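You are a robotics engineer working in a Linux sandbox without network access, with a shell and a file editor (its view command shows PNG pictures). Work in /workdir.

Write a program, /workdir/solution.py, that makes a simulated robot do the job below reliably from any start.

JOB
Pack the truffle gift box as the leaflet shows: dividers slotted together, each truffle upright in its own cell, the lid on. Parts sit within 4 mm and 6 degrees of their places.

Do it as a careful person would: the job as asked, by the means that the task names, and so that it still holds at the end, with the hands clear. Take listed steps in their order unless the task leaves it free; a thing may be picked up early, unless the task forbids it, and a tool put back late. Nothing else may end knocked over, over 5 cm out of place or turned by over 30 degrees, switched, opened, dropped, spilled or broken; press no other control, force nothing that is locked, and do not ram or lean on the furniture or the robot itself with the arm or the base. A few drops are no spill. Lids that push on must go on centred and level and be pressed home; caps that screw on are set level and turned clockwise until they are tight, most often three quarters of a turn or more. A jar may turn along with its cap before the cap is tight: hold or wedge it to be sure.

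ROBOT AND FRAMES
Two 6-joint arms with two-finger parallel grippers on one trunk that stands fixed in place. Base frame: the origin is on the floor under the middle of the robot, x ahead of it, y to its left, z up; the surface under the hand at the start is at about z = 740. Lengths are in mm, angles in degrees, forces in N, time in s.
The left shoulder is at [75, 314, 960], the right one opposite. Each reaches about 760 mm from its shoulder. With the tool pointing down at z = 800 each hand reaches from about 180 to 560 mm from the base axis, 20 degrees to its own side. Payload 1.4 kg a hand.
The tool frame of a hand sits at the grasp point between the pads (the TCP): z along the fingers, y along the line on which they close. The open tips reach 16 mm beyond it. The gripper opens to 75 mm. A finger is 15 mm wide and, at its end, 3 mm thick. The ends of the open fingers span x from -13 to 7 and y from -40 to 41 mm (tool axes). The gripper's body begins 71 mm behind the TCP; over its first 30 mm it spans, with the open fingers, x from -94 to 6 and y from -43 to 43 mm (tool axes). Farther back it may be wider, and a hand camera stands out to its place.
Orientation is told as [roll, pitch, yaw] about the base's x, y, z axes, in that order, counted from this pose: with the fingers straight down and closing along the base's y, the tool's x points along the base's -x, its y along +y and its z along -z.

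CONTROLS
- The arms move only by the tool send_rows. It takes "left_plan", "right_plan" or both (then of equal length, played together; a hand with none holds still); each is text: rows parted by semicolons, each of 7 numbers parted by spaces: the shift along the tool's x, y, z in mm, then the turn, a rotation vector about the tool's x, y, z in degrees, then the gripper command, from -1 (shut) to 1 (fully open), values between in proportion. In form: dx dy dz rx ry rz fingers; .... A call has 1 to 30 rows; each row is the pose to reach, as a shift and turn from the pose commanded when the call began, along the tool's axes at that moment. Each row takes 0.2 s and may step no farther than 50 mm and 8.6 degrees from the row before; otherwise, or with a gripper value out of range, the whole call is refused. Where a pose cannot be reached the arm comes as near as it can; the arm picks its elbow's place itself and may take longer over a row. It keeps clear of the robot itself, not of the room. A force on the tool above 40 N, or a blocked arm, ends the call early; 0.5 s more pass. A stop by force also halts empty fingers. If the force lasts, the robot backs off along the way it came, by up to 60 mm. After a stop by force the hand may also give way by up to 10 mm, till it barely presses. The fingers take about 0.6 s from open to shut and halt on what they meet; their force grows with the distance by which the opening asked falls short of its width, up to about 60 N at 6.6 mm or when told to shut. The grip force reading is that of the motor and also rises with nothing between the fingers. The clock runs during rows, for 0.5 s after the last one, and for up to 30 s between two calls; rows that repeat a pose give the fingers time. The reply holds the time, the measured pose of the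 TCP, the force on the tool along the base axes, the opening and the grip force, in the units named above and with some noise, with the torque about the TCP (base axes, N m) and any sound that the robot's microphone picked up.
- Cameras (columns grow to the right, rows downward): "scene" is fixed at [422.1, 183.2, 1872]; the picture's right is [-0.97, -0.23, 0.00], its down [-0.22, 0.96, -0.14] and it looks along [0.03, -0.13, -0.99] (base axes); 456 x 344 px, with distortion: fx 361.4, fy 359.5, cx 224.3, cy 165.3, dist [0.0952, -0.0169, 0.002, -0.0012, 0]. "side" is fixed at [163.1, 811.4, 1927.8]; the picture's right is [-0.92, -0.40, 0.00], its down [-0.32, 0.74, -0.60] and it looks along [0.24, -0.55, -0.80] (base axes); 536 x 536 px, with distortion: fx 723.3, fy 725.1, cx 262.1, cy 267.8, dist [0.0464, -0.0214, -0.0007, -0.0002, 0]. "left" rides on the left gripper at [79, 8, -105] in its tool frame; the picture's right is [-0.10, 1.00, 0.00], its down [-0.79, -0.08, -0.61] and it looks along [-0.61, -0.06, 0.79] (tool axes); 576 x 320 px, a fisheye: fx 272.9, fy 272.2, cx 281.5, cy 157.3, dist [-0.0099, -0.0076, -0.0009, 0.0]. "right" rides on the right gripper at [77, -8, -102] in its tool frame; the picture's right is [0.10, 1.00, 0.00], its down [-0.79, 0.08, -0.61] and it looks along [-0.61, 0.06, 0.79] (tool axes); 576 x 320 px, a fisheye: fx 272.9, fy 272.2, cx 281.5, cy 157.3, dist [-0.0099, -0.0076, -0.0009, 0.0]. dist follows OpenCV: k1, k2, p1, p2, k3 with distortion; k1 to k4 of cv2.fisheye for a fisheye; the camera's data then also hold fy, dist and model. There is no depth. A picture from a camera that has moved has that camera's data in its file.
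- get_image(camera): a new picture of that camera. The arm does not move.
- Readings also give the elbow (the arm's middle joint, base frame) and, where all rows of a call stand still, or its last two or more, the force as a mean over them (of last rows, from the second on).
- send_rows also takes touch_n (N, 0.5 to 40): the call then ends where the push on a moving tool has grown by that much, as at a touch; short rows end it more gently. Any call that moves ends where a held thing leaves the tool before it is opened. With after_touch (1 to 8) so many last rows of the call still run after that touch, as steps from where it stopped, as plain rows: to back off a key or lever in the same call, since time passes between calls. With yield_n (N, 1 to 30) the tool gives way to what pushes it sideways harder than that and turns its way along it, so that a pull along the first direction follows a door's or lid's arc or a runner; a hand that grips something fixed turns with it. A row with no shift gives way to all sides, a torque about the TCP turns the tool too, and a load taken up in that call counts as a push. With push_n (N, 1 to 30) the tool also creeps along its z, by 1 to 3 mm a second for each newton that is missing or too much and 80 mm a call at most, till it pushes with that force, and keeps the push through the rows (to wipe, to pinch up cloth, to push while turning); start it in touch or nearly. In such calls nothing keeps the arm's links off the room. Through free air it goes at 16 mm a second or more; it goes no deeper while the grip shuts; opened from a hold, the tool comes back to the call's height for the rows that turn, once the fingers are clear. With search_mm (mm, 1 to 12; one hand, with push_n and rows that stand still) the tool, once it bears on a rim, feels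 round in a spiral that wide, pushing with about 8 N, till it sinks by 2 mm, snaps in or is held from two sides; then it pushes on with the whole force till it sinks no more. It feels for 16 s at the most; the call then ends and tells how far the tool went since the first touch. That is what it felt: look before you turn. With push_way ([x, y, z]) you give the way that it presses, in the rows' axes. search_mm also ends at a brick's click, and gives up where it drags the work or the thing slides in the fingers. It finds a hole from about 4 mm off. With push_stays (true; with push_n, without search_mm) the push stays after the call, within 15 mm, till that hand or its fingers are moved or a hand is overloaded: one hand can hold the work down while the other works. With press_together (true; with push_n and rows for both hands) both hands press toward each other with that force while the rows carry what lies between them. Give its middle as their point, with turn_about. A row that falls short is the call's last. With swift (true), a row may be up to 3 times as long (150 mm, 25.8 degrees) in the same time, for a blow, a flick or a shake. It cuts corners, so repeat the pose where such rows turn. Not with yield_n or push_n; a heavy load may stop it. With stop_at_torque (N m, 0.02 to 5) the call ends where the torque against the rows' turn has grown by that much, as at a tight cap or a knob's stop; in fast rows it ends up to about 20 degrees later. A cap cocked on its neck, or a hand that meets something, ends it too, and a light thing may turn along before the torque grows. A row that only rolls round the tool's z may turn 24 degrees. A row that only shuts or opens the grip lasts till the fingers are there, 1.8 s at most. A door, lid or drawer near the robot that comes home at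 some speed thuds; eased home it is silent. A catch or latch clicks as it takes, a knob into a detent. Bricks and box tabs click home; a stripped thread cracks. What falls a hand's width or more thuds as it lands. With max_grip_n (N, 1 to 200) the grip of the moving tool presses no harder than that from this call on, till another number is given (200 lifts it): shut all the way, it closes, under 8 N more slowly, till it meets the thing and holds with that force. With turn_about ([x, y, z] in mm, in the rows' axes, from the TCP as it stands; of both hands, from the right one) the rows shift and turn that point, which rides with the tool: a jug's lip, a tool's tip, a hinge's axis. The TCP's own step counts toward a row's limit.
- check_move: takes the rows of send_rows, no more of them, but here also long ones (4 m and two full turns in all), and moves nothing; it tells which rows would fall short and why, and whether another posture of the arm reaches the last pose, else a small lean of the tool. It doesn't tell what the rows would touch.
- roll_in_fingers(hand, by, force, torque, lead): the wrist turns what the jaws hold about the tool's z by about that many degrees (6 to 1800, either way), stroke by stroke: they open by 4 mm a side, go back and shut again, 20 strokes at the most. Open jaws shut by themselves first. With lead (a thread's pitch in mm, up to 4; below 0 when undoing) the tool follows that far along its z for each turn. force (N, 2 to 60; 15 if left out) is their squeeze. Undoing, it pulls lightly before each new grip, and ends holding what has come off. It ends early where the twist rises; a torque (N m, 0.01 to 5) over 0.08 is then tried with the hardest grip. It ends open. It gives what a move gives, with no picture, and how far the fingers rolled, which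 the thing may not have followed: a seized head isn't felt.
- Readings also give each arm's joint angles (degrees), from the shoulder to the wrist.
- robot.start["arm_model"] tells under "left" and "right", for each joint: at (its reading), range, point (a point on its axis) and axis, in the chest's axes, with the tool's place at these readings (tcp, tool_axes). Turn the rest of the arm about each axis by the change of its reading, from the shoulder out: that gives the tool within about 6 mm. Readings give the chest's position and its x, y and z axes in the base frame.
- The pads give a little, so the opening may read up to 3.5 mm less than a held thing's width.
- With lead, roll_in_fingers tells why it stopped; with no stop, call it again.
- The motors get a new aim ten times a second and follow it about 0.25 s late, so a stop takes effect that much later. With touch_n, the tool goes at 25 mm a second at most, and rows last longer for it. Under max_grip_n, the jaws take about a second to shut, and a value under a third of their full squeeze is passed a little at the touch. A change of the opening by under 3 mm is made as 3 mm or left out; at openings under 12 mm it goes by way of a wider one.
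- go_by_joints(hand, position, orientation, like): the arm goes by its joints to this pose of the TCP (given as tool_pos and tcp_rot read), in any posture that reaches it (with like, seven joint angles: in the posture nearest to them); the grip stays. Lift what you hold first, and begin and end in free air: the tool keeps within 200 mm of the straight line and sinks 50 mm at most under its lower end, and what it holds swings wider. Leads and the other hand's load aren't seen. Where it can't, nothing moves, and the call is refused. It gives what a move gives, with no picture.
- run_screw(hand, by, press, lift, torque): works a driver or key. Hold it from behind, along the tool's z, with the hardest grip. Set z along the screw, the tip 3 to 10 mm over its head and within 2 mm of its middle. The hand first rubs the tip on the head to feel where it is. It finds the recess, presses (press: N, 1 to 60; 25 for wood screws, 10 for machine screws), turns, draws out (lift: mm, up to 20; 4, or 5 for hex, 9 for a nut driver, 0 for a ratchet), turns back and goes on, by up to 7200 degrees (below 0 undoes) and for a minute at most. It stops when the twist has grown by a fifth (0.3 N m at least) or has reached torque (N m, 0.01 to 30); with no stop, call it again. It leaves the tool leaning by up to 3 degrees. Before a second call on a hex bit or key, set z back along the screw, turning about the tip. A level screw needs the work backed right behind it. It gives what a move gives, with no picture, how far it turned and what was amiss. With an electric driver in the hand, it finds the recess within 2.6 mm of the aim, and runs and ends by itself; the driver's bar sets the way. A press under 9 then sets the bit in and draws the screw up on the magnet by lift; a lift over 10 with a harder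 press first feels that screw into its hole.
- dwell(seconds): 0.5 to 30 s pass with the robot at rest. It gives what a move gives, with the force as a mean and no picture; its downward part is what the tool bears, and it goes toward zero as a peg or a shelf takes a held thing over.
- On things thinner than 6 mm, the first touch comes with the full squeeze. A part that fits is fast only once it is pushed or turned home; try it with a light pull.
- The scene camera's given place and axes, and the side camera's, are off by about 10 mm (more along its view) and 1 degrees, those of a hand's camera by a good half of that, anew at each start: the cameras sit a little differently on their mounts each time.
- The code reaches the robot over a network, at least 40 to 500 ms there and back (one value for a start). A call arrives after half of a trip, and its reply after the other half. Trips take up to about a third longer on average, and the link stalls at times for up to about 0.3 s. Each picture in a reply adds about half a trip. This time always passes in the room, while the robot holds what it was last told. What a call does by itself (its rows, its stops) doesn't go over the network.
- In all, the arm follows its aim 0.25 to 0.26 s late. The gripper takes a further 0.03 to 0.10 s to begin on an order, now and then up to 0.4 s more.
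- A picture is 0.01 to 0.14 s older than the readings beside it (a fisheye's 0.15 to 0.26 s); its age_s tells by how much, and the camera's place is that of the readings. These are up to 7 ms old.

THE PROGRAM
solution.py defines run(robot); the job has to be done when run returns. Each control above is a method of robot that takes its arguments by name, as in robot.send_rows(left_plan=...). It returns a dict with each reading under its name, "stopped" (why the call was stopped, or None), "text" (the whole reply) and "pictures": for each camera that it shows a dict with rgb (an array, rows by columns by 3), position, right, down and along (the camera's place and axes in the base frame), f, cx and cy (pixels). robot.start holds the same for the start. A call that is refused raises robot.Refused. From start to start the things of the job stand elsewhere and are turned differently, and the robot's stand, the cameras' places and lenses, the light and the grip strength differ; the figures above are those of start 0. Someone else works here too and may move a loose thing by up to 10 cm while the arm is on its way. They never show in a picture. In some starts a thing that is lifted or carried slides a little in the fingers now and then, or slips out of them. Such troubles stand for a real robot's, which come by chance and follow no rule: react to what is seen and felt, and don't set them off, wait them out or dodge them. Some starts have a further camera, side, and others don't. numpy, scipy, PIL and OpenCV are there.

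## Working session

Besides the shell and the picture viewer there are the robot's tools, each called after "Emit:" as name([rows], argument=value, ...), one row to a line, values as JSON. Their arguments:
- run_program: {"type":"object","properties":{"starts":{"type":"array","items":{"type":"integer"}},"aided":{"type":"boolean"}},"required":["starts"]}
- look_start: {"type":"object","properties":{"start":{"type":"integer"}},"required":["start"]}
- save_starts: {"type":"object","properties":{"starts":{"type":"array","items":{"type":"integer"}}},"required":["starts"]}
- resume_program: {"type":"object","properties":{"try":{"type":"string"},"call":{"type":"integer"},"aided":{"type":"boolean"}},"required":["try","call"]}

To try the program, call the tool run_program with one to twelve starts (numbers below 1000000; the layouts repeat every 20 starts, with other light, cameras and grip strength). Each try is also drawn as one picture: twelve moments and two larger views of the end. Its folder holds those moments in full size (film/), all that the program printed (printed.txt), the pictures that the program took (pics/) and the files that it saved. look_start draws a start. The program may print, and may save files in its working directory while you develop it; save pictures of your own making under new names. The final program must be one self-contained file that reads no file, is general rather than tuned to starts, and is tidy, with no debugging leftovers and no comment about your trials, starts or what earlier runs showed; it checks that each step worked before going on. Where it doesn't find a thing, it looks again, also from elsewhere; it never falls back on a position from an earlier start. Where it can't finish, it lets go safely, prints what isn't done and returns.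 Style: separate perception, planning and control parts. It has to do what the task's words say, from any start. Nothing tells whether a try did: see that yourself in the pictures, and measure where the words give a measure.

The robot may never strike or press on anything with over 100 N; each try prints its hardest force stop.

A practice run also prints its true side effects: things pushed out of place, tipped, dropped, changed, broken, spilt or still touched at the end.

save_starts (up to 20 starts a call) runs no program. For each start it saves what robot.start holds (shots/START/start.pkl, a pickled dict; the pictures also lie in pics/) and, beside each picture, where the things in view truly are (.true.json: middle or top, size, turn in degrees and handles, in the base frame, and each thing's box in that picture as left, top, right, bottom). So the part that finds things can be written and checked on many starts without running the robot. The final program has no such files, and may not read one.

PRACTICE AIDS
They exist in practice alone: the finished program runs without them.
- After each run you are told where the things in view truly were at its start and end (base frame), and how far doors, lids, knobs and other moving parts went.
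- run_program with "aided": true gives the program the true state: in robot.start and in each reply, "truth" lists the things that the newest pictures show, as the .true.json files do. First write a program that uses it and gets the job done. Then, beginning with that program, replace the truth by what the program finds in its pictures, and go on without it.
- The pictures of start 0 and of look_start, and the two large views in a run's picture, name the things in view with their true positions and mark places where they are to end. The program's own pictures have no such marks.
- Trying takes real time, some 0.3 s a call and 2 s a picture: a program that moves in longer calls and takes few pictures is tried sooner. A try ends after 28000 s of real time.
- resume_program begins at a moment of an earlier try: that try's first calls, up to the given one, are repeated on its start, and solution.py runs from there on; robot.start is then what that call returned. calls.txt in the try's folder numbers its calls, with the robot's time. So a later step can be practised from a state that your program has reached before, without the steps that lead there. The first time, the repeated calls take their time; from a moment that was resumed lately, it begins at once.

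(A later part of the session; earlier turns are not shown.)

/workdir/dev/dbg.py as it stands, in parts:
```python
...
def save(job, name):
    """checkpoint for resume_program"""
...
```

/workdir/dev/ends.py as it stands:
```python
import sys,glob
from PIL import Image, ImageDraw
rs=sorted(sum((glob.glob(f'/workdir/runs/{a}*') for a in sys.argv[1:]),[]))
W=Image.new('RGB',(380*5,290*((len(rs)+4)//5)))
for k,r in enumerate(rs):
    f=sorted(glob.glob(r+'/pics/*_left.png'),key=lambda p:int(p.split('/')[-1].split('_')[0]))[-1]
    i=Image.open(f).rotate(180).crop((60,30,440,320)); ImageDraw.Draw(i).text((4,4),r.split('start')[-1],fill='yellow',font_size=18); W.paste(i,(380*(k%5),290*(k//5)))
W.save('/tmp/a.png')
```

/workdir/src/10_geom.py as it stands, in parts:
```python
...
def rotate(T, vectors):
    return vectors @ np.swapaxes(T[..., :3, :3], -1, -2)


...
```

View /tmp/a.png

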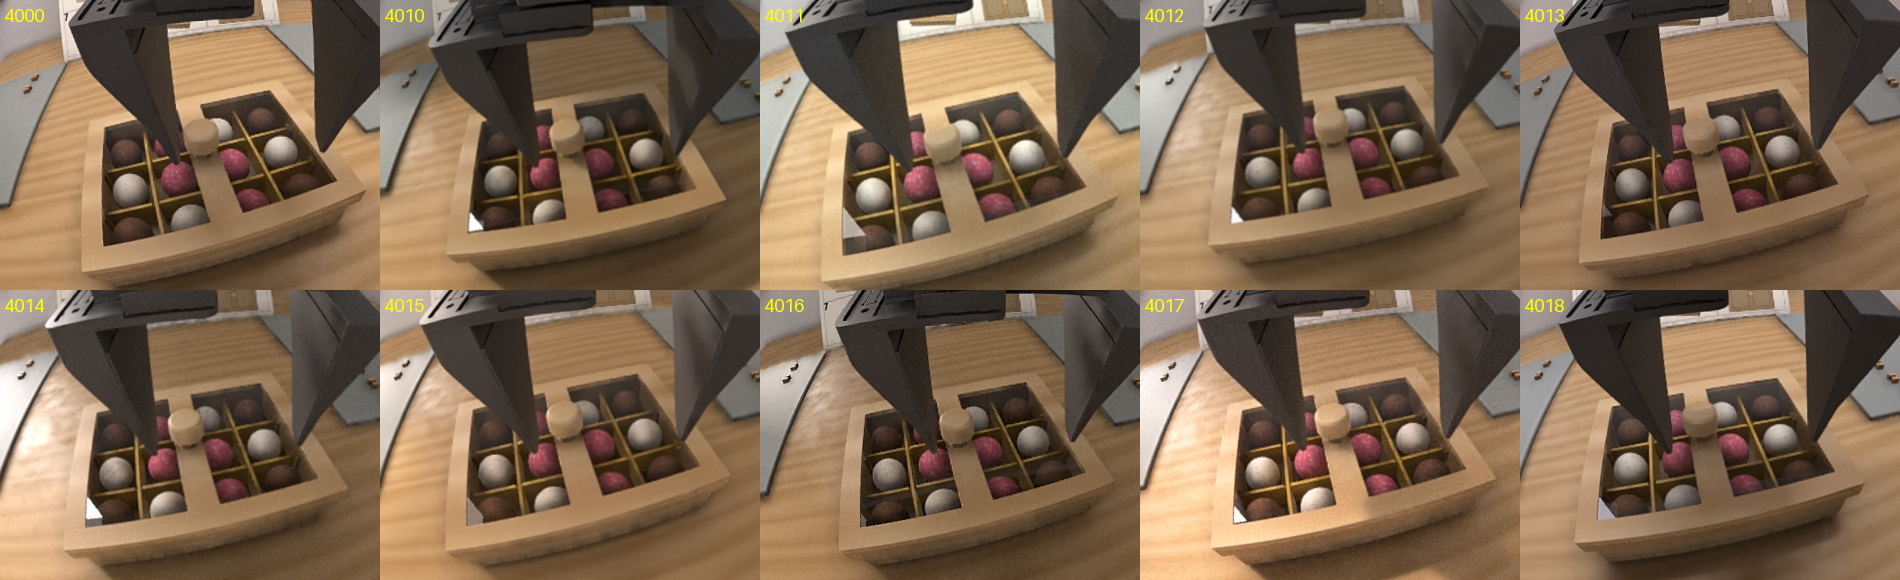

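Emit:
run_program(starts=[5000,5002,5004,5006,5009,5011,5013,5015,5017,5019])

```text
start 5000: the program ran to its end; ended at 878 s after 579 calls; force stops 0; side effects: none; picture: runs/054_start5000/film.png
truly, at the start (base frame, mm): gift box middle [569.0, -40.0, 759.0], turned -92.0 degrees; long divider middle [658.0, 350.0, 759.0], turned -90.0 degrees; long divider middle [698.0, 350.0, 759.0], turned -90.0 degrees; short divider middle [448.0, -275.0, 759.0], turned -90.0 degrees; short divider middle [483.0, -275.0, 759.0], turned -90.0 degrees; short divider middle [518.0, -275.0, 759.0], turned -90.0 degrees; carob truffle middle [468.0, 437.0, 763.0], turned -90.0 degrees; carob truffle middle [468.0, 379.0, 763.0], turned -90.0 degrees; carob truffle middle [468.0, 321.0, 763.0], turned -90.0 degrees; carob truffle middle [468.0, 263.0, 763.0], turned -90.0 degrees; coconut truffle middle [528.0, 437.0, 763.0], turned -90.0 degrees; coconut truffle middle [528.0, 379.0, 763.0], turned -90.0 degrees; coconut truffle middle [528.0, 321.0, 763.0], turned -90.0 degrees; coconut truffle middle [528.0, 263.0, 763.0], turned -90.0 degrees; raspberry truffle middle [588.0, 437.0, 763.0], turned -90.0 degrees; raspberry truffle middle [588.0, 379.0, 763.0], turned -90.0 degrees
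truly, at the end (base frame, mm): gift box middle [408.0, 24.0, 759.0], turned -88.0 degrees; long divider middle [430.0, 25.0, 756.0], turned -88.0 degrees; long divider middle [387.0, 23.0, 756.0], turned -88.0 degrees; short divider middle [408.0, 24.0, 756.0], turned -178.0 degrees; short divider middle [410.0, -18.0, 756.0], turned -178.0 degrees; short divider middle [407.0, 67.0, 756.0], turned -178.0 degrees; carob truffle middle [365.0, 86.0, 760.0], turned -114.0 degrees; carob truffle middle [368.0, -40.0, 760.0], turned -103.0 degrees; carob truffle middle [449.0, 90.0, 760.0], turned -92.0 degrees; carob truffle middle [451.0, -37.0, 760.0], turned -81.0 degrees; coconut truffle middle [366.0, 44.0, 760.0], turned -110.0 degrees; coconut truffle middle [450.0, 6.0, 760.0], turned -101.0 degrees; coconut truffle middle [405.0, 85.0, 760.0], turned 178.0 degrees; coconut truffle middle [411.0, -40.0, 760.0], turned -171.0 degrees; raspberry truffle middle [366.0, 2.0, 760.0], turned -106.0 degrees; raspberry truffle middle [448.0, 46.0, 760.0], turned -99.0 degrees

start 5002: the program ran to its end; ended at 870 s after 557 calls; force stops 0; side effects: none; picture: runs/054_start5002/film.png
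truly, at the start (base frame, mm): gift box middle [565.0, 20.0, 759.0], turned -83.0 degrees; long divider middle [658.0, 350.0, 759.0], turned -90.0 degrees; long divider middle [698.0, 350.0, 759.0], turned -90.0 degrees; short divider middle [448.0, -275.0, 759.0], turned -90.0 degrees; short divider middle [483.0, -275.0, 759.0], turned -90.0 degrees; short divider middle [518.0, -275.0, 759.0], turned -90.0 degrees; carob truffle middle [468.0, 437.0, 763.0], turned -90.0 degrees; carob truffle middle [468.0, 379.0, 763.0], turned -90.0 degrees; carob truffle middle [468.0, 321.0, 763.0], turned -90.0 degrees; carob truffle middle [468.0, 263.0, 763.0], turned -90.0 degrees; coconut truffle middle [528.0, 437.0, 763.0], turned -90.0 degrees; coconut truffle middle [528.0, 379.0, 763.0], turned -90.0 degrees; coconut truffle middle [528.0, 321.0, 763.0], turned -90.0 degrees; coconut truffle middle [528.0, 263.0, 763.0], turned -90.0 degrees; raspberry truffle middle [588.0, 437.0, 763.0], turned -90.0 degrees; raspberry truffle middle [588.0, 379.0, 763.0], turned -90.0 degrees
truly, at the end (base frame, mm): gift box middle [407.0, 17.0, 759.0], turned -90.0 degrees; long divider middle [428.0, 16.0, 756.0], turned -90.0 degrees; long divider middle [386.0, 16.0, 756.0], turned -90.0 degrees; short divider middle [408.0, 16.0, 756.0], turned -180.0 degrees; short divider middle [407.0, -26.0, 756.0], turned 180.0 degrees; short divider middle [407.0, 59.0, 756.0], turned -180.0 degrees; carob truffle middle [367.0, 81.0, 760.0], turned -120.0 degrees; carob truffle middle [368.0, -47.0, 760.0], turned -109.0 degrees; carob truffle middle [448.0, 81.0, 760.0], turned -97.0 degrees; carob truffle middle [451.0, -46.0, 760.0], turned -84.0 degrees; coconut truffle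 middle [367.0, 38.0, 760.0], turned -115.0 degrees; coconut truffle middle [451.0, -3.0, 760.0], turned -105.0 degrees; coconut truffle middle [407.0, 79.0, 760.0], turned 174.0 degrees; coconut truffle middle [407.0, -48.0, 760.0], turned -175.0 degrees; raspberry truffle middle [366.0, -4.0, 760.0], turned -111.0 degrees; raspberry truffle middle [448.0, 38.0, 760.0], turned -104.0 degrees

start 5004: the program ran to its end; ended at 820 s after 576 calls; force stops 0; side effects: none; picture: runs/054_start5004/film.png
truly, at the start (base frame, mm): gift box middle [569.0, 76.0, 759.0], turned -87.0 degrees; long divider middle [658.0, 350.0, 759.0], turned -90.0 degrees; long divider middle [698.0, 350.0, 759.0], turned -90.0 degrees; short divider middle [448.0, -275.0, 759.0], turned -90.0 degrees; short divider middle [483.0, -275.0, 759.0], turned -90.0 degrees; short divider middle [518.0, -275.0, 759.0], turned -90.0 degrees; carob truffle middle [468.0, 437.0, 763.0], turned -90.0 degrees; carob truffle middle [468.0, 379.0, 763.0], turned -90.0 degrees; carob truffle middle [468.0, 321.0, 763.0], turned -90.0 degrees; carob truffle middle [468.0, 263.0, 763.0], turned -90.0 degrees; coconut truffle middle [528.0, 437.0, 763.0], turned -90.0 degrees; coconut truffle middle [528.0, 379.0, 763.0], turned -90.0 degrees; coconut truffle middle [528.0, 321.0, 763.0], turned -90.0 degrees; coconut truffle middle [528.0, 263.0, 763.0], turned -90.0 degrees; raspberry truffle middle [588.0, 437.0, 763.0], turned -90.0 degrees; raspberry truffle middle [588.0, 379.0, 763.0], turned -90.0 degrees
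truly, at the end (base frame, mm): gift box middle [418.0, 15.0, 759.0], turned -86.0 degrees; long divider middle [440.0, 17.0, 756.0], turned -86.0 degrees; long divider middle [397.0, 14.0, 756.0], turned -86.0 degrees; short divider middle [418.0, 16.0, 756.0], turned -177.0 degrees; short divider middle [422.0, -27.0, 756.0], turned -174.0 degrees; short divider middle [416.0, 58.0, 756.0], turned -176.0 degrees; carob truffle middle [374.0, 75.0, 760.0], turned -114.0 degrees; carob truffle middle [382.0, -51.0, 760.0], turned -102.0 degrees; carob truffle middle [456.0, 82.0, 760.0], turned -91.0 degrees; carob truffle middle [465.0, -44.0, 760.0], turned -79.0 degrees; coconut truffle middle [375.0, 34.0, 760.0], turned -108.0 degrees; coconut truffle middle [461.0, -1.0, 760.0], turned -101.0 degrees; coconut truffle middle [414.0, 77.0, 760.0], turned 179.0 degrees; coconut truffle middle [424.0, -48.0, 760.0], turned -170.0 degrees; raspberry truffle middle [377.0, -8.0, 760.0], turned -105.0 degrees; raspberry truffle middle [459.0, 40.0, 760.0], turned -98.0 degrees

start 5006: the program ran to its end; ended at 966 s after 536 calls; force stops 0; side effects: none; picture: runs/054_start5006/film.png
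truly, at the start (base frame, mm): gift box middle [566.0, -10.0, 759.0], turned -113.0 degrees; long divider middle [658.0, 350.0, 759.0], turned -90.0 degrees; long divider middle [698.0, 350.0, 759.0], turned -90.0 degrees; short divider middle [448.0, -275.0, 759.0], turned -90.0 degrees; short divider middle [483.0, -275.0, 759.0], turned -90.0 degrees; short divider middle [518.0, -275.0, 759.0], turned -90.0 degrees; carob truffle middle [468.0, 437.0, 763.0], turned -90.0 degrees; carob truffle middle [468.0, 379.0, 763.0], turned -90.0 degrees; carob truffle middle [468.0, 321.0, 763.0], turned -90.0 degrees; carob truffle middle [468.0, 263.0, 763.0], turned -90.0 degrees; coconut truffle middle [528.0, 437.0, 763.0], turned -90.0 degrees; coconut truffle middle [528.0, 379.0, 763.0], turned -90.0 degrees; coconut truffle middle [528.0, 321.0, 763.0], turned -90.0 degrees; coconut truffle middle [528.0, 263.0, 763.0], turned -90.0 degrees; raspberry truffle middle [588.0, 437.0, 763.0], turned -90.0 degrees; raspberry truffle middle [588.0, 379.0, 763.0], turned -90.0 degrees
truly, at the end (base frame, mm): gift box middle [408.0, 8.0, 759.0], turned -89.0 degrees; long divider middle [387.0, 8.0, 756.0], turned -89.0 degrees; long divider middle [429.0, 9.0, 756.0], turned -89.0 degrees; short divider middle [408.0, 8.0, 756.0], turned -179.0 degrees; short divider middle [407.0, 51.0, 756.0], turned -179.0 degrees; short divider middle [409.0, -34.0, 756.0], turned -178.0 degrees; carob truffle middle [452.0, -54.0, 760.0], turned -120.0 degrees; carob truffle middle [448.0, 73.0, 760.0], turned -109.0 degrees; carob truffle middle [367.0, -55.0, 760.0], turned -99.0 degrees; carob truffle middle [366.0, 71.0, 760.0], turned -88.0 degrees; coconut truffle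 middle [450.0, -12.0, 760.0], turned -115.0 degrees; coconut truffle middle [366.0, 29.0, 760.0], turned -106.0 degrees; coconut truffle middle [409.0, -55.0, 760.0], turned 171.0 degrees; coconut truffle middle [406.0, 72.0, 760.0], turned -176.0 degrees; raspberry truffle middle [450.0, 31.0, 760.0], turned -111.0 degrees; raspberry truffle middle [367.0, -13.0, 760.0], turned -104.0 degrees

start 5009: the program ran to its end; ended at 1042 s after 582 calls; force stops 0; side effects: none; picture: runs/054_start5009/film.png
truly, at the start (base frame, mm): gift box middle [569.0, 27.0, 759.0], turned -61.0 degrees; long divider middle [658.0, 350.0, 759.0], turned -90.0 degrees; long divider middle [698.0, 350.0, 759.0], turned -90.0 degrees; short divider middle [448.0, -275.0, 759.0], turned -90.0 degrees; short divider middle [483.0, -275.0, 759.0], turned -90.0 degrees; short divider middle [518.0, -275.0, 759.0], turned -90.0 degrees; carob truffle middle [468.0, 437.0, 763.0], turned -90.0 degrees; carob truffle middle [468.0, 379.0, 763.0], turned -90.0 degrees; carob truffle middle [468.0, 321.0, 763.0], turned -90.0 degrees; carob truffle middle [468.0, 263.0, 763.0], turned -90.0 degrees; coconut truffle middle [528.0, 437.0, 763.0], turned -90.0 degrees; coconut truffle middle [528.0, 379.0, 763.0], turned -90.0 degrees; coconut truffle middle [528.0, 321.0, 763.0], turned -90.0 degrees; coconut truffle middle [528.0, 263.0, 763.0], turned -90.0 degrees; raspberry truffle middle [588.0, 437.0, 763.0], turned -90.0 degrees; raspberry truffle middle [588.0, 379.0, 763.0], turned -90.0 degrees
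truly, at the end (base frame, mm): gift box middle [415.0, 28.0, 759.0], turned -87.0 degrees; long divider middle [437.0, 29.0, 756.0], turned -87.0 degrees; long divider middle [395.0, 27.0, 756.0], turned -87.0 degrees; short divider middle [416.0, 28.0, 756.0], turned -178.0 degrees; short divider middle [418.0, -14.0, 756.0], turned -177.0 degrees; short divider middle [414.0, 70.0, 756.0], turned -176.0 degrees; carob truffle middle [372.0, 90.0, 760.0], turned -112.0 degrees; carob truffle middle [378.0, -37.0, 760.0], turned -101.0 degrees; carob truffle middle [454.0, 95.0, 760.0], turned -90.0 degrees; carob truffle middle [460.0, -33.0, 760.0], turned -79.0 degrees; coconut truffle middle [373.0, 47.0, 760.0], turned -108.0 degrees; coconut truffle middle [457.0, 8.0, 760.0], turned -101.0 degrees; coconut truffle middle [413.0, 89.0, 760.0], turned -180.0 degrees; coconut truffle middle [420.0, -36.0, 760.0], turned -170.0 degrees; raspberry truffle middle [374.0, 5.0, 760.0], turned -105.0 degrees; raspberry truffle middle [457.0, 51.0, 760.0], turned -99.0 degrees

start 5011: the program ran to its end; ended at 936 s after 605 calls; force stops 0; side effects: none; picture: runs/054_start5011/film.png
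truly, at the start (base frame, mm): gift box middle [564.0, -16.0, 759.0], turned -63.0 degrees; long divider middle [658.0, 350.0, 759.0], turned -90.0 degrees; long divider middle [698.0, 350.0, 759.0], turned -90.0 degrees; short divider middle [448.0, -275.0, 759.0], turned -90.0 degrees; short divider middle [483.0, -275.0, 759.0], turned -90.0 degrees; short divider middle [518.0, -275.0, 759.0], turned -90.0 degrees; carob truffle middle [468.0, 437.0, 763.0], turned -90.0 degrees; carob truffle middle [468.0, 379.0, 763.0], turned -90.0 degrees; carob truffle middle [468.0, 321.0, 763.0], turned -90.0 degrees; carob truffle middle [468.0, 263.0, 763.0], turned -90.0 degrees; coconut truffle middle [528.0, 437.0, 763.0], turned -90.0 degrees; coconut truffle middle [528.0, 379.0, 763.0], turned -90.0 degrees; coconut truffle middle [528.0, 321.0, 763.0], turned -90.0 degrees; coconut truffle middle [528.0, 263.0, 763.0], turned -90.0 degrees; raspberry truffle middle [588.0, 437.0, 763.0], turned -90.0 degrees; raspberry truffle middle [588.0, 379.0, 763.0], turned -90.0 degrees
truly, at the end (base frame, mm): gift box middle [412.0, 18.0, 759.0], turned -87.0 degrees; long divider middle [433.0, 19.0, 756.0], turned -88.0 degrees; long divider middle [391.0, 18.0, 756.0], turned -87.0 degrees; short divider middle [413.0, 18.0, 756.0], turned -179.0 degrees; short divider middle [414.0, -24.0, 756.0], turned -177.0 degrees; short divider middle [411.0, 60.0, 756.0], turned -178.0 degrees; carob truffle middle [368.0, 80.0, 760.0], turned -114.0 degrees; carob truffle middle [373.0, -46.0, 760.0], turned -105.0 degrees; carob truffle middle [451.0, 84.0, 760.0], turned -92.0 degrees; carob truffle middle [457.0, -44.0, 760.0], turned -81.0 degrees; coconut truffle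 middle [369.0, 38.0, 760.0], turned -110.0 degrees; coconut truffle middle [455.0, -1.0, 760.0], turned -102.0 degrees; coconut truffle middle [409.0, 81.0, 760.0], turned 178.0 degrees; coconut truffle middle [415.0, -45.0, 760.0], turned -173.0 degrees; raspberry truffle middle [370.0, -5.0, 760.0], turned -103.0 degrees; raspberry truffle middle [453.0, 41.0, 760.0], turned -102.0 degrees

start 5013: the program ran to its end; ended at 907 s after 566 calls; force stops 0; side effects: none; picture: runs/054_start5013/film.png
truly, at the start (base frame, mm): gift box middle [558.0, 17.0, 759.0], turned -55.0 degrees; long divider middle [658.0, 350.0, 759.0], turned -90.0 degrees; long divider middle [698.0, 350.0, 759.0], turned -90.0 degrees; short divider middle [448.0, -275.0, 759.0], turned -90.0 degrees; short divider middle [483.0, -275.0, 759.0], turned -90.0 degrees; short divider middle [518.0, -275.0, 759.0], turned -90.0 degrees; carob truffle middle [468.0, 437.0, 763.0], turned -90.0 degrees; carob truffle middle [468.0, 379.0, 763.0], turned -90.0 degrees; carob truffle middle [468.0, 321.0, 763.0], turned -90.0 degrees; carob truffle middle [468.0, 263.0, 763.0], turned -90.0 degrees; coconut truffle middle [528.0, 437.0, 763.0], turned -90.0 degrees; coconut truffle middle [528.0, 379.0, 763.0], turned -90.0 degrees; coconut truffle middle [528.0, 321.0, 763.0], turned -90.0 degrees; coconut truffle middle [528.0, 263.0, 763.0], turned -90.0 degrees; raspberry truffle middle [588.0, 437.0, 763.0], turned -90.0 degrees; raspberry truffle middle [588.0, 379.0, 763.0], turned -90.0 degrees
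truly, at the end (base frame, mm): gift box middle [409.0, 21.0, 759.0], turned -88.0 degrees; long divider middle [430.0, 22.0, 756.0], turned -88.0 degrees; long divider middle [388.0, 21.0, 756.0], turned -88.0 degrees; short divider middle [409.0, 21.0, 756.0], turned -178.0 degrees; short divider middle [410.0, -21.0, 756.0], turned -179.0 degrees; short divider middle [408.0, 64.0, 756.0], turned -177.0 degrees; carob truffle middle [366.0, 84.0, 760.0], turned -118.0 degrees; carob truffle middle [370.0, -44.0, 760.0], turned -106.0 degrees; carob truffle middle [450.0, 87.0, 760.0], turned -97.0 degrees; carob truffle middle [453.0, -41.0, 760.0], turned -83.0 degrees; coconut truffle middle [366.0, 42.0, 760.0], turned -112.0 degrees; coconut truffle middle [451.0, 2.0, 760.0], turned -103.0 degrees; coconut truffle middle [407.0, 84.0, 760.0], turned 176.0 degrees; coconut truffle middle [411.0, -41.0, 760.0], turned -173.0 degrees; raspberry truffle middle [368.0, 0.0, 760.0], turned -109.0 degrees; raspberry truffle middle [450.0, 44.0, 760.0], turned -103.0 degrees

start 5015: the program ran to its end; ended at 519 s after 308 calls; force stops 0; side effects: none; picture: runs/054_start5015/film.png
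truly, at the start (base frame, mm): gift box middle [576.0, 33.0, 759.0], turned -86.0 degrees; long divider middle [658.0, 350.0, 759.0], turned -90.0 degrees; long divider middle [698.0, 350.0, 759.0], turned -90.0 degrees; short divider middle [448.0, -275.0, 759.0], turned -90.0 degrees; short divider middle [483.0, -275.0, 759.0], turned -90.0 degrees; short divider middle [518.0, -275.0, 759.0], turned -90.0 degrees; carob truffle middle [468.0, 437.0, 763.0], turned -90.0 degrees; carob truffle middle [468.0, 379.0, 763.0], turned -90.0 degrees; carob truffle middle [468.0, 321.0, 763.0], turned -90.0 degrees; carob truffle middle [468.0, 263.0, 763.0], turned -90.0 degrees; coconut truffle middle [528.0, 437.0, 763.0], turned -90.0 degrees; coconut truffle middle [528.0, 379.0, 763.0], turned -90.0 degrees; coconut truffle middle [528.0, 321.0, 763.0], turned -90.0 degrees; coconut truffle middle [528.0, 263.0, 763.0], turned -90.0 degrees; raspberry truffle middle [588.0, 437.0, 763.0], turned -90.0 degrees; raspberry truffle middle [588.0, 379.0, 763.0], turned -90.0 degrees
truly, at the end (base frame, mm): gift box middle [411.0, 18.0, 759.0], turned -87.0 degrees; long divider middle [433.0, 19.0, 756.0], turned -86.0 degrees; long divider middle [391.0, 16.0, 756.0], turned -86.0 degrees; short divider middle [411.0, 17.0, 756.0], turned -177.0 degrees; short divider middle [415.0, -25.0, 756.0], turned -177.0 degrees; short divider middle [460.0, -124.0, 751.0], turned -159.0 degrees; carob truffle middle [349.0, 439.0, 763.0], turned -91.0 degrees; carob truffle middle [348.0, 381.0, 763.0], turned -91.0 degrees; carob truffle middle [347.0, 323.0, 763.0], turned -91.0 degrees; carob truffle middle [346.0, 264.0, 763.0], turned -91.0 degrees; coconut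 truffle middle [409.0, 438.0, 763.0], turned -91.0 degrees; coconut truffle middle [408.0, 380.0, 763.0], turned -91.0 degrees; coconut truffle middle [407.0, 322.0, 763.0], turned -91.0 degrees; coconut truffle middle [406.0, 263.0, 763.0], turned -91.0 degrees; raspberry truffle middle [469.0, 436.0, 763.0], turned -91.0 degrees; raspberry truffle middle [468.0, 378.0, 763.0], turned -91.0 degrees
Trouble (place a short divider): the right arm was stopped: stopped in row 14 (right hand): the held thing left the tool; the commanded pose is now the measured one
Trouble (place a short divider): can't find a short divider
Trouble (place a short divider): can't find a short divider
Trouble (place a short divider): can't find a short divider
Trouble (place a short divider): can't find a short divider
Not done: place a short divider
Not done: place a carob truffle
Not done: place a carob truffle
Not done: place a carob truffle
Not done: place a carob truffle
Not done: place a coconut truffle
Not done: place a coconut truffle
Not done: place a coconut truffle
Not done: place a coconut truffle
Not done: place a raspberry truffle
Not done: place a raspberry truffle
Not done: place a raspberry truffle
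Not done: place a raspberry truffle
Not done: push the left tray back
Not done: push the right tray back
Not done: check the truffles
Not done: match the arms
Not done: put the lid on
Not done: check the truffles under the lid

start 5017: the program ran to its end; ended at 872 s after 587 calls; force stops 0; side effects: none; picture: runs/054_start5017/film.png
truly, at the start (base frame, mm): gift box middle [552.0, -11.0, 759.0], turned -89.0 degrees; long divider middle [658.0, 350.0, 759.0], turned -90.0 degrees; long divider middle [698.0, 350.0, 759.0], turned -90.0 degrees; short divider middle [448.0, -275.0, 759.0], turned -90.0 degrees; short divider middle [483.0, -275.0, 759.0], turned -90.0 degrees; short divider middle [518.0, -275.0, 759.0], turned -90.0 degrees; carob truffle middle [468.0, 437.0, 763.0], turned -90.0 degrees; carob truffle middle [468.0, 379.0, 763.0], turned -90.0 degrees; carob truffle middle [468.0, 321.0, 763.0], turned -90.0 degrees; carob truffle middle [468.0, 263.0, 763.0], turned -90.0 degrees; coconut truffle middle [528.0, 437.0, 763.0], turned -90.0 degrees; coconut truffle middle [528.0, 379.0, 763.0], turned -90.0 degrees; coconut truffle middle [528.0, 321.0, 763.0], turned -90.0 degrees; coconut truffle middle [528.0, 263.0, 763.0], turned -90.0 degrees; raspberry truffle middle [588.0, 437.0, 763.0], turned -90.0 degrees; raspberry truffle middle [588.0, 379.0, 763.0], turned -90.0 degrees
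truly, at the end (base frame, mm): gift box middle [408.0, 18.0, 759.0], turned -89.0 degrees; long divider middle [428.0, 18.0, 756.0], turned -89.0 degrees; long divider middle [386.0, 17.0, 756.0], turned -89.0 degrees; short divider middle [408.0, 17.0, 756.0], turned -179.0 degrees; short divider middle [408.0, -25.0, 756.0], turned -180.0 degrees; short divider middle [407.0, 60.0, 756.0], turned -178.0 degrees; carob truffle middle [364.0, 79.0, 760.0], turned -123.0 degrees; carob truffle middle [368.0, -45.0, 760.0], turned -106.0 degrees; carob truffle middle [448.0, 82.0, 760.0], turned -96.0 degrees; carob truffle middle [450.0, -45.0, 760.0], turned -85.0 degrees; coconut truffle middle [365.0, 38.0, 760.0], turned -114.0 degrees; coconut truffle middle [448.0, -3.0, 760.0], turned -105.0 degrees; coconut truffle middle [407.0, 80.0, 760.0], turned 174.0 degrees; coconut truffle middle [409.0, -45.0, 760.0], turned -175.0 degrees; raspberry truffle middle [365.0, -4.0, 760.0], turned -107.0 degrees; raspberry truffle middle [448.0, 40.0, 760.0], turned -103.0 degrees

start 5019: the program ran to its end; ended at 862 s after 591 calls; force stops 0; side effects: none; picture: runs/054_start5019/film.png
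truly, at the start (base frame, mm): gift box middle [556.0, 1.0, 759.0], turned -103.0 degrees; long divider middle [656.0, 344.0, 759.0], turned -90.0 degrees; long divider middle [696.0, 345.0, 759.0], turned -90.0 degrees; short divider middle [448.0, -275.0, 759.0], turned -90.0 degrees; short divider middle [483.0, -275.0, 759.0], turned -90.0 degrees; short divider middle [518.0, -275.0, 759.0], turned -90.0 degrees; carob truffle middle [466.0, 430.0, 763.0], turned -90.0 degrees; carob truffle middle [466.0, 372.0, 763.0], turned -90.0 degrees; carob truffle middle [467.0, 314.0, 763.0], turned -90.0 degrees; carob truffle middle [467.0, 256.0, 763.0], turned -90.0 degrees; coconut truffle middle [526.0, 430.0, 763.0], turned -90.0 degrees; coconut truffle middle [526.0, 372.0, 763.0], turned -90.0 degrees; coconut truffle middle [527.0, 314.0, 763.0], turned -90.0 degrees; coconut truffle middle [527.0, 256.0, 763.0], turned -90.0 degrees; raspberry truffle middle [586.0, 431.0, 763.0], turned -90.0 degrees; raspberry truffle middle [586.0, 373.0, 763.0], turned -90.0 degrees
truly, at the end (base frame, mm): gift box middle [400.0, 22.0, 759.0], turned -90.0 degrees; long divider middle [380.0, 22.0, 756.0], turned -90.0 degrees; long divider middle [422.0, 22.0, 756.0], turned -90.0 degrees; short divider middle [400.0, 22.0, 756.0], turned 179.0 degrees; short divider middle [401.0, 64.0, 756.0], turned -179.0 degrees; short divider middle [401.0, -21.0, 756.0], turned -180.0 degrees; carob truffle middle [441.0, -42.0, 760.0], turned -115.0 degrees; carob truffle middle [445.0, 85.0, 760.0], turned -104.0 degrees; carob truffle middle [360.0, -41.0, 760.0], turned -93.0 degrees; carob truffle middle [360.0, 84.0, 760.0], turned -82.0 degrees; coconut truffle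 middle [441.0, 1.0, 760.0], turned -111.0 degrees; coconut truffle middle [359.0, 44.0, 760.0], turned -103.0 degrees; coconut truffle middle [400.0, -39.0, 760.0], turned 177.0 degrees; coconut truffle middle [401.0, 84.0, 760.0], turned -172.0 degrees; raspberry truffle middle [443.0, 44.0, 760.0], turned -106.0 degrees; raspberry truffle middle [357.0, 2.0, 760.0], turned -105.0 degrees
```

```bash
cd /workdir && ls runs | tail -15 && python dev/ends.py 054 && ls -la /tmp/a.png && cmp solution.py old/final_054.py && echo same
```

```text
053_start4014
053_start4015
053_start4016
053_start4017
053_start4018
054_start5000
054_start5002
054_start5004
054_start5006
054_start5009
054_start5011
054_start5013
054_start5015
054_start5017
054_start5019
-rw-r--r-- 1 agent agent 1466575 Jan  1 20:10 /tmp/a.png
same
```

View /tmp/a.png

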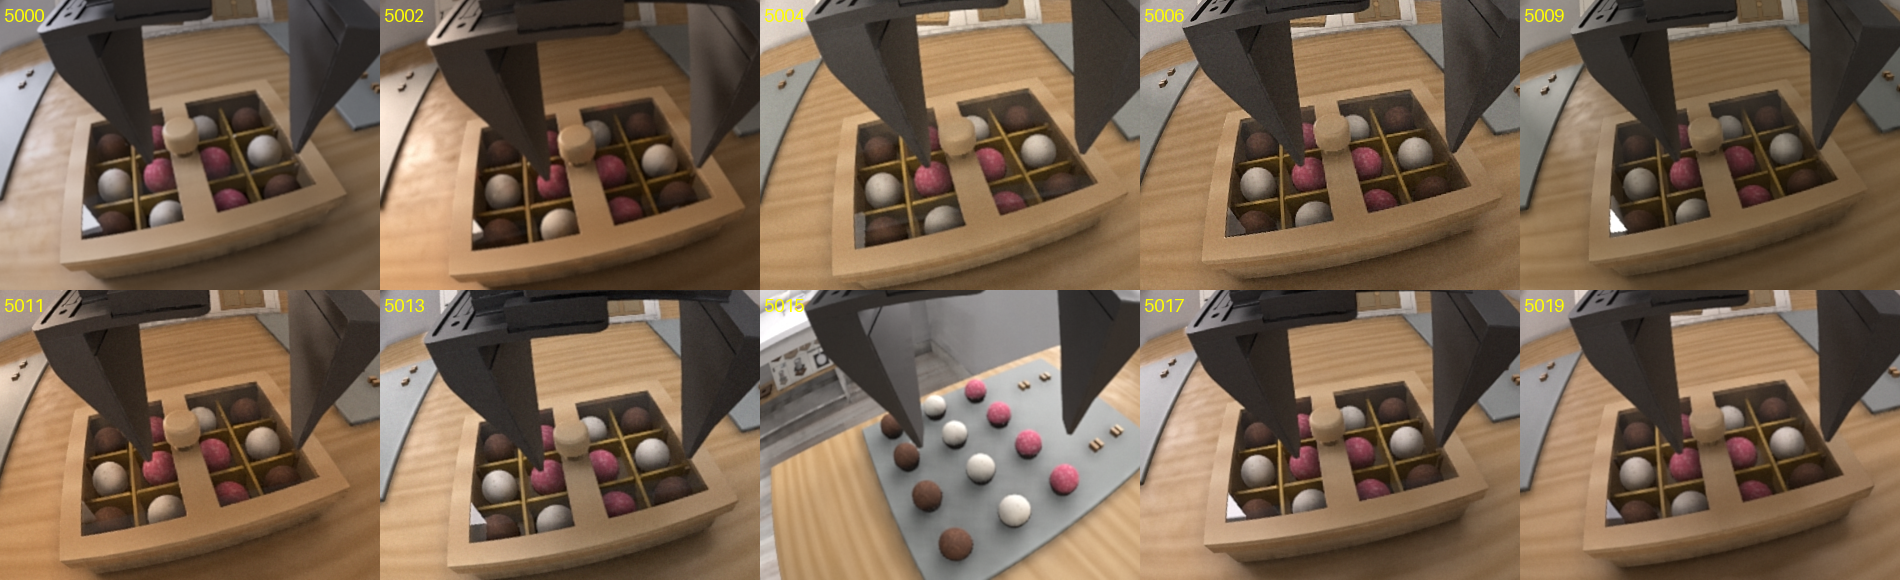

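```bash
cd /workdir && ls runs/054_start5015 runs/054_start5015/film | head -50; ls runs/054_start5015/pics | tail -30; cat runs/054_start5015/printed.txt | tail -30; cat dev/ends.py
```

```text
runs/054_start5015:
calls.txt
film
film.png
pics
printed.txt
solution.py

runs/054_start5015/film:
00_0s.png
01_23s.png
02_49s.png
03_92s.png
04_122s.png
05_152s.png
06_193s.png
07_243s.png
08_303s.png
09_372s.png
10_443s.png
11_519s.png
312_left.json
312_left.png
315_left.json
315_left.png
318_right.json
318_right.png
320_right.json
320_right.png
322_right.json
322_right.png
325_scene.json
325_scene.png
327_left.json
327_left.png
329_left.json
329_left.png
331_left.json
331_left.png
333_left.json
333_left.png
335_left.json
335_left.png
337_left.json
337_left.png
341_right.json
341_right.png
343_right.json
343_right.png
345_right.json
345_right.png
Trouble (place a short divider): the right arm was stopped: stopped in row 14 (right hand): the held thing left the tool; the commanded pose is now the measured one
Trouble (place a short divider): can't find a short divider
Trouble (place a short divider): can't find a short divider
Trouble (place a short divider): can't find a short divider
Trouble (place a short divider): can't find a short divider
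Not done: place a short divider
Not done: place a carob truffle
Not done: place a carob truffle
Not done: place a carob truffle
Not done: place a carob truffle
Not done: place a coconut truffle
Not done: place a coconut truffle
Not done: place a coconut truffle
Not done: place a coconut truffle
Not done: place a raspberry truffle
Not done: place a raspberry truffle
Not done: place a raspberry truffle
Not done: place a raspberry truffle
Not done: push the left tray back
Not done: push the right tray back
Not done: check the truffles
Not done: match the arms
Not done: put the lid on
Not done: check the truffles under the lid
import sys,glob
from PIL import Image, ImageDraw
rs=sorted(sum((glob.glob(f'/workdir/runs/{a}*') for a in sys.argv[1:]),[]))
W=Image.new('RGB',(380*5,290*((len(rs)+4)//5)))
for k,r in enumerate(rs):
    f=sorted(glob.glob(r+'/pics/*_left.png'),key=lambda p:int(p.split('/')[-1].split('_')[0]))[-1]
    i=Image.open(f).rotate(180).crop((60,30,440,320)); ImageDraw.Draw(i).text((4,4),r.split('start')[-1],fill='yellow',font_size=18); W.paste(i,(380*(k%5),290*(k//5)))
W.save('/tmp/a.png')
```

View /workdir/runs/054_start5015/film.png

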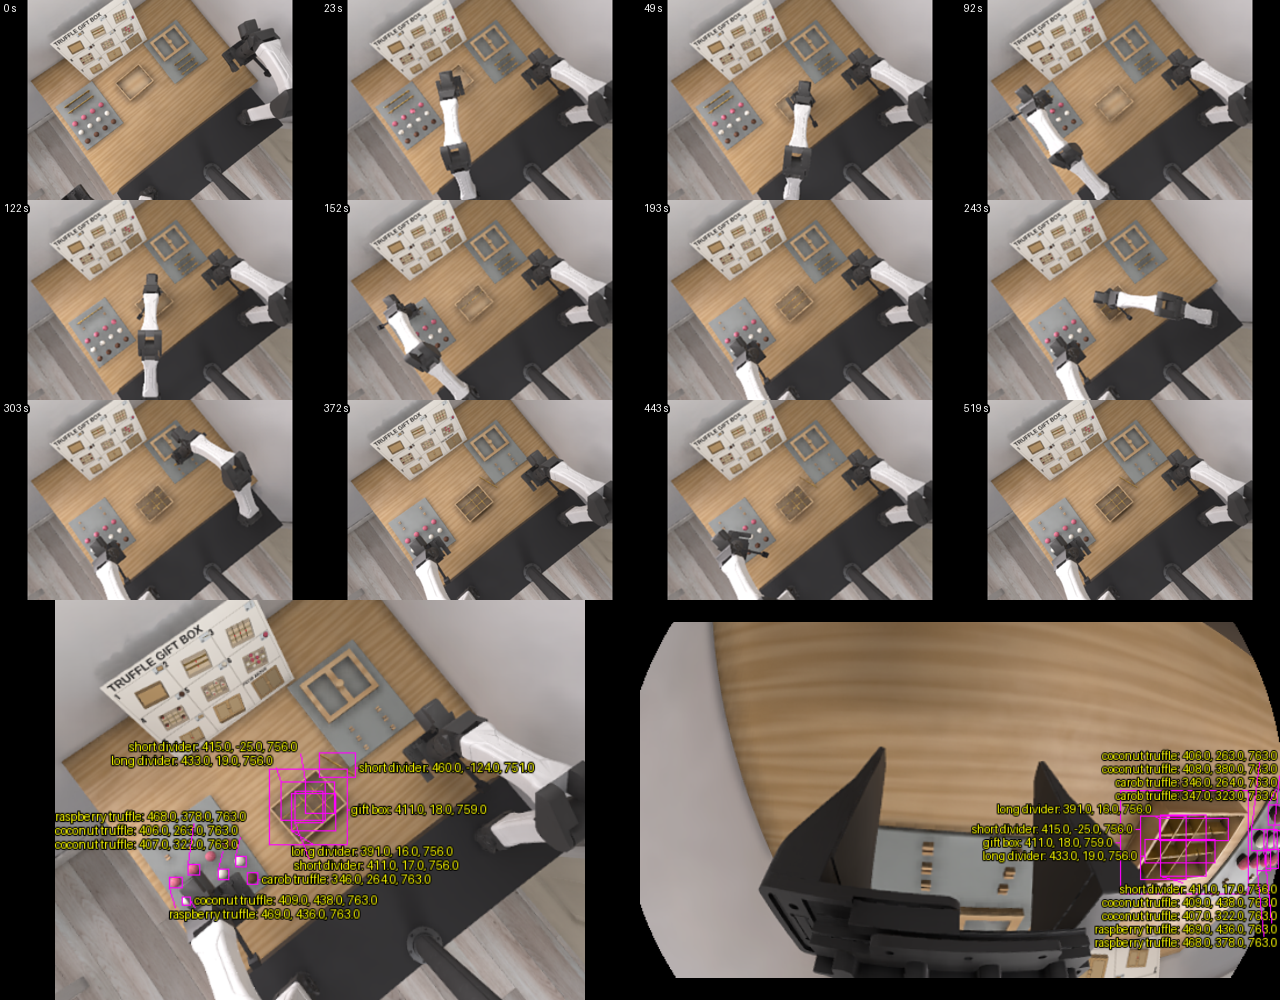

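```bash
cd /workdir && sed -n 270,300p runs/054_start5015/calls.txt | cut -c1-200; ls runs/054_start5015/pics | grep png | tail -32 | tr '\n' ' '; wc -l src/*
```

```text
270 433.3 s send_rows
271 433.4 s get_image
272 437.3 s send_rows
273 437.3 s get_image
274 440.4 s send_rows
275 440.5 s get_image
276 443.4 s send_rows
277 443.5 s get_image
278 453.6 s send_rows
279 456.4 s send_rows
280 456.5 s get_image
281 459.5 s send_rows
282 459.6 s get_image
283 462.5 s send_rows
284 462.6 s get_image
285 466.9 s send_rows
286 466.9 s get_image
287 473.1 s send_rows
288 473.1 s get_image
289 475.7 s send_rows
290 475.8 s get_image
291 479.4 s send_rows
292 479.5 s get_image
293 483.1 s send_rows
294 483.2 s get_image
295 486.3 s send_rows
296 486.4 s get_image
297 489.3 s send_rows
298 489.4 s get_image
299 503.2 s send_rows
300 505.5 s send_rows
275_right.png 277_right.png 279_scene.png 281_left.png 283_left.png 285_left.png 287_left.png 290_left.png 292_left.png 295_right.png 298_right.png 300_right.png 302_scene.png 304_left.png 306_left.png 308_left.png 310_left.png 312_left.png 315_left.png 318_right.png 320_right.png 322_right.png 325_scene.png 327_left.png 329_left.png 331_left.png 333_left.png 335_left.png 337_left.png 341_right.png 343_right.png 345_right.png      8 src/05_head.py
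   108 src/10_geom.py
    38 src/20_kin.py
   282 src/25_shapes.py
   171 src/30_view.py
   108 src/35_fit.py
    50 src/40_find.py
   210 src/45_eye.py
   206 src/50_survey.py
   215 src/55_plan.py
   193 src/60_arm.py
   540 src/70_skills.py
   270 src/80_job.py
  2399 total
```

```bash
cd /workdir && python - <<'E'
from PIL import Image, ImageDraw
r='runs/054_start5015/'
W=Image.new('RGB',(1728,640+500))
for k,n in enumerate(['318_right','320_right','322_right','341_right','343_right','345_right']):
    i=Image.open(r+'pics/'+n+'.png').rotate(180); ImageDraw.Draw(i).text((4,4),n,fill='yellow',font_size=18); W.paste(i,(576*(k%3),320*(k//3)))
i=Image.open(r+'film/11_519s.png'); print(i.size)
W.paste(i.crop((230,110,360,240)).resize((500,500),Image.BICUBIC),(0,640))
i=Image.open(r+'pics/325_scene.png'); W.paste(i.resize((662,500)),(520,640))
W.save('/tmp/a.png')
E
```

```text
(640, 400)
```

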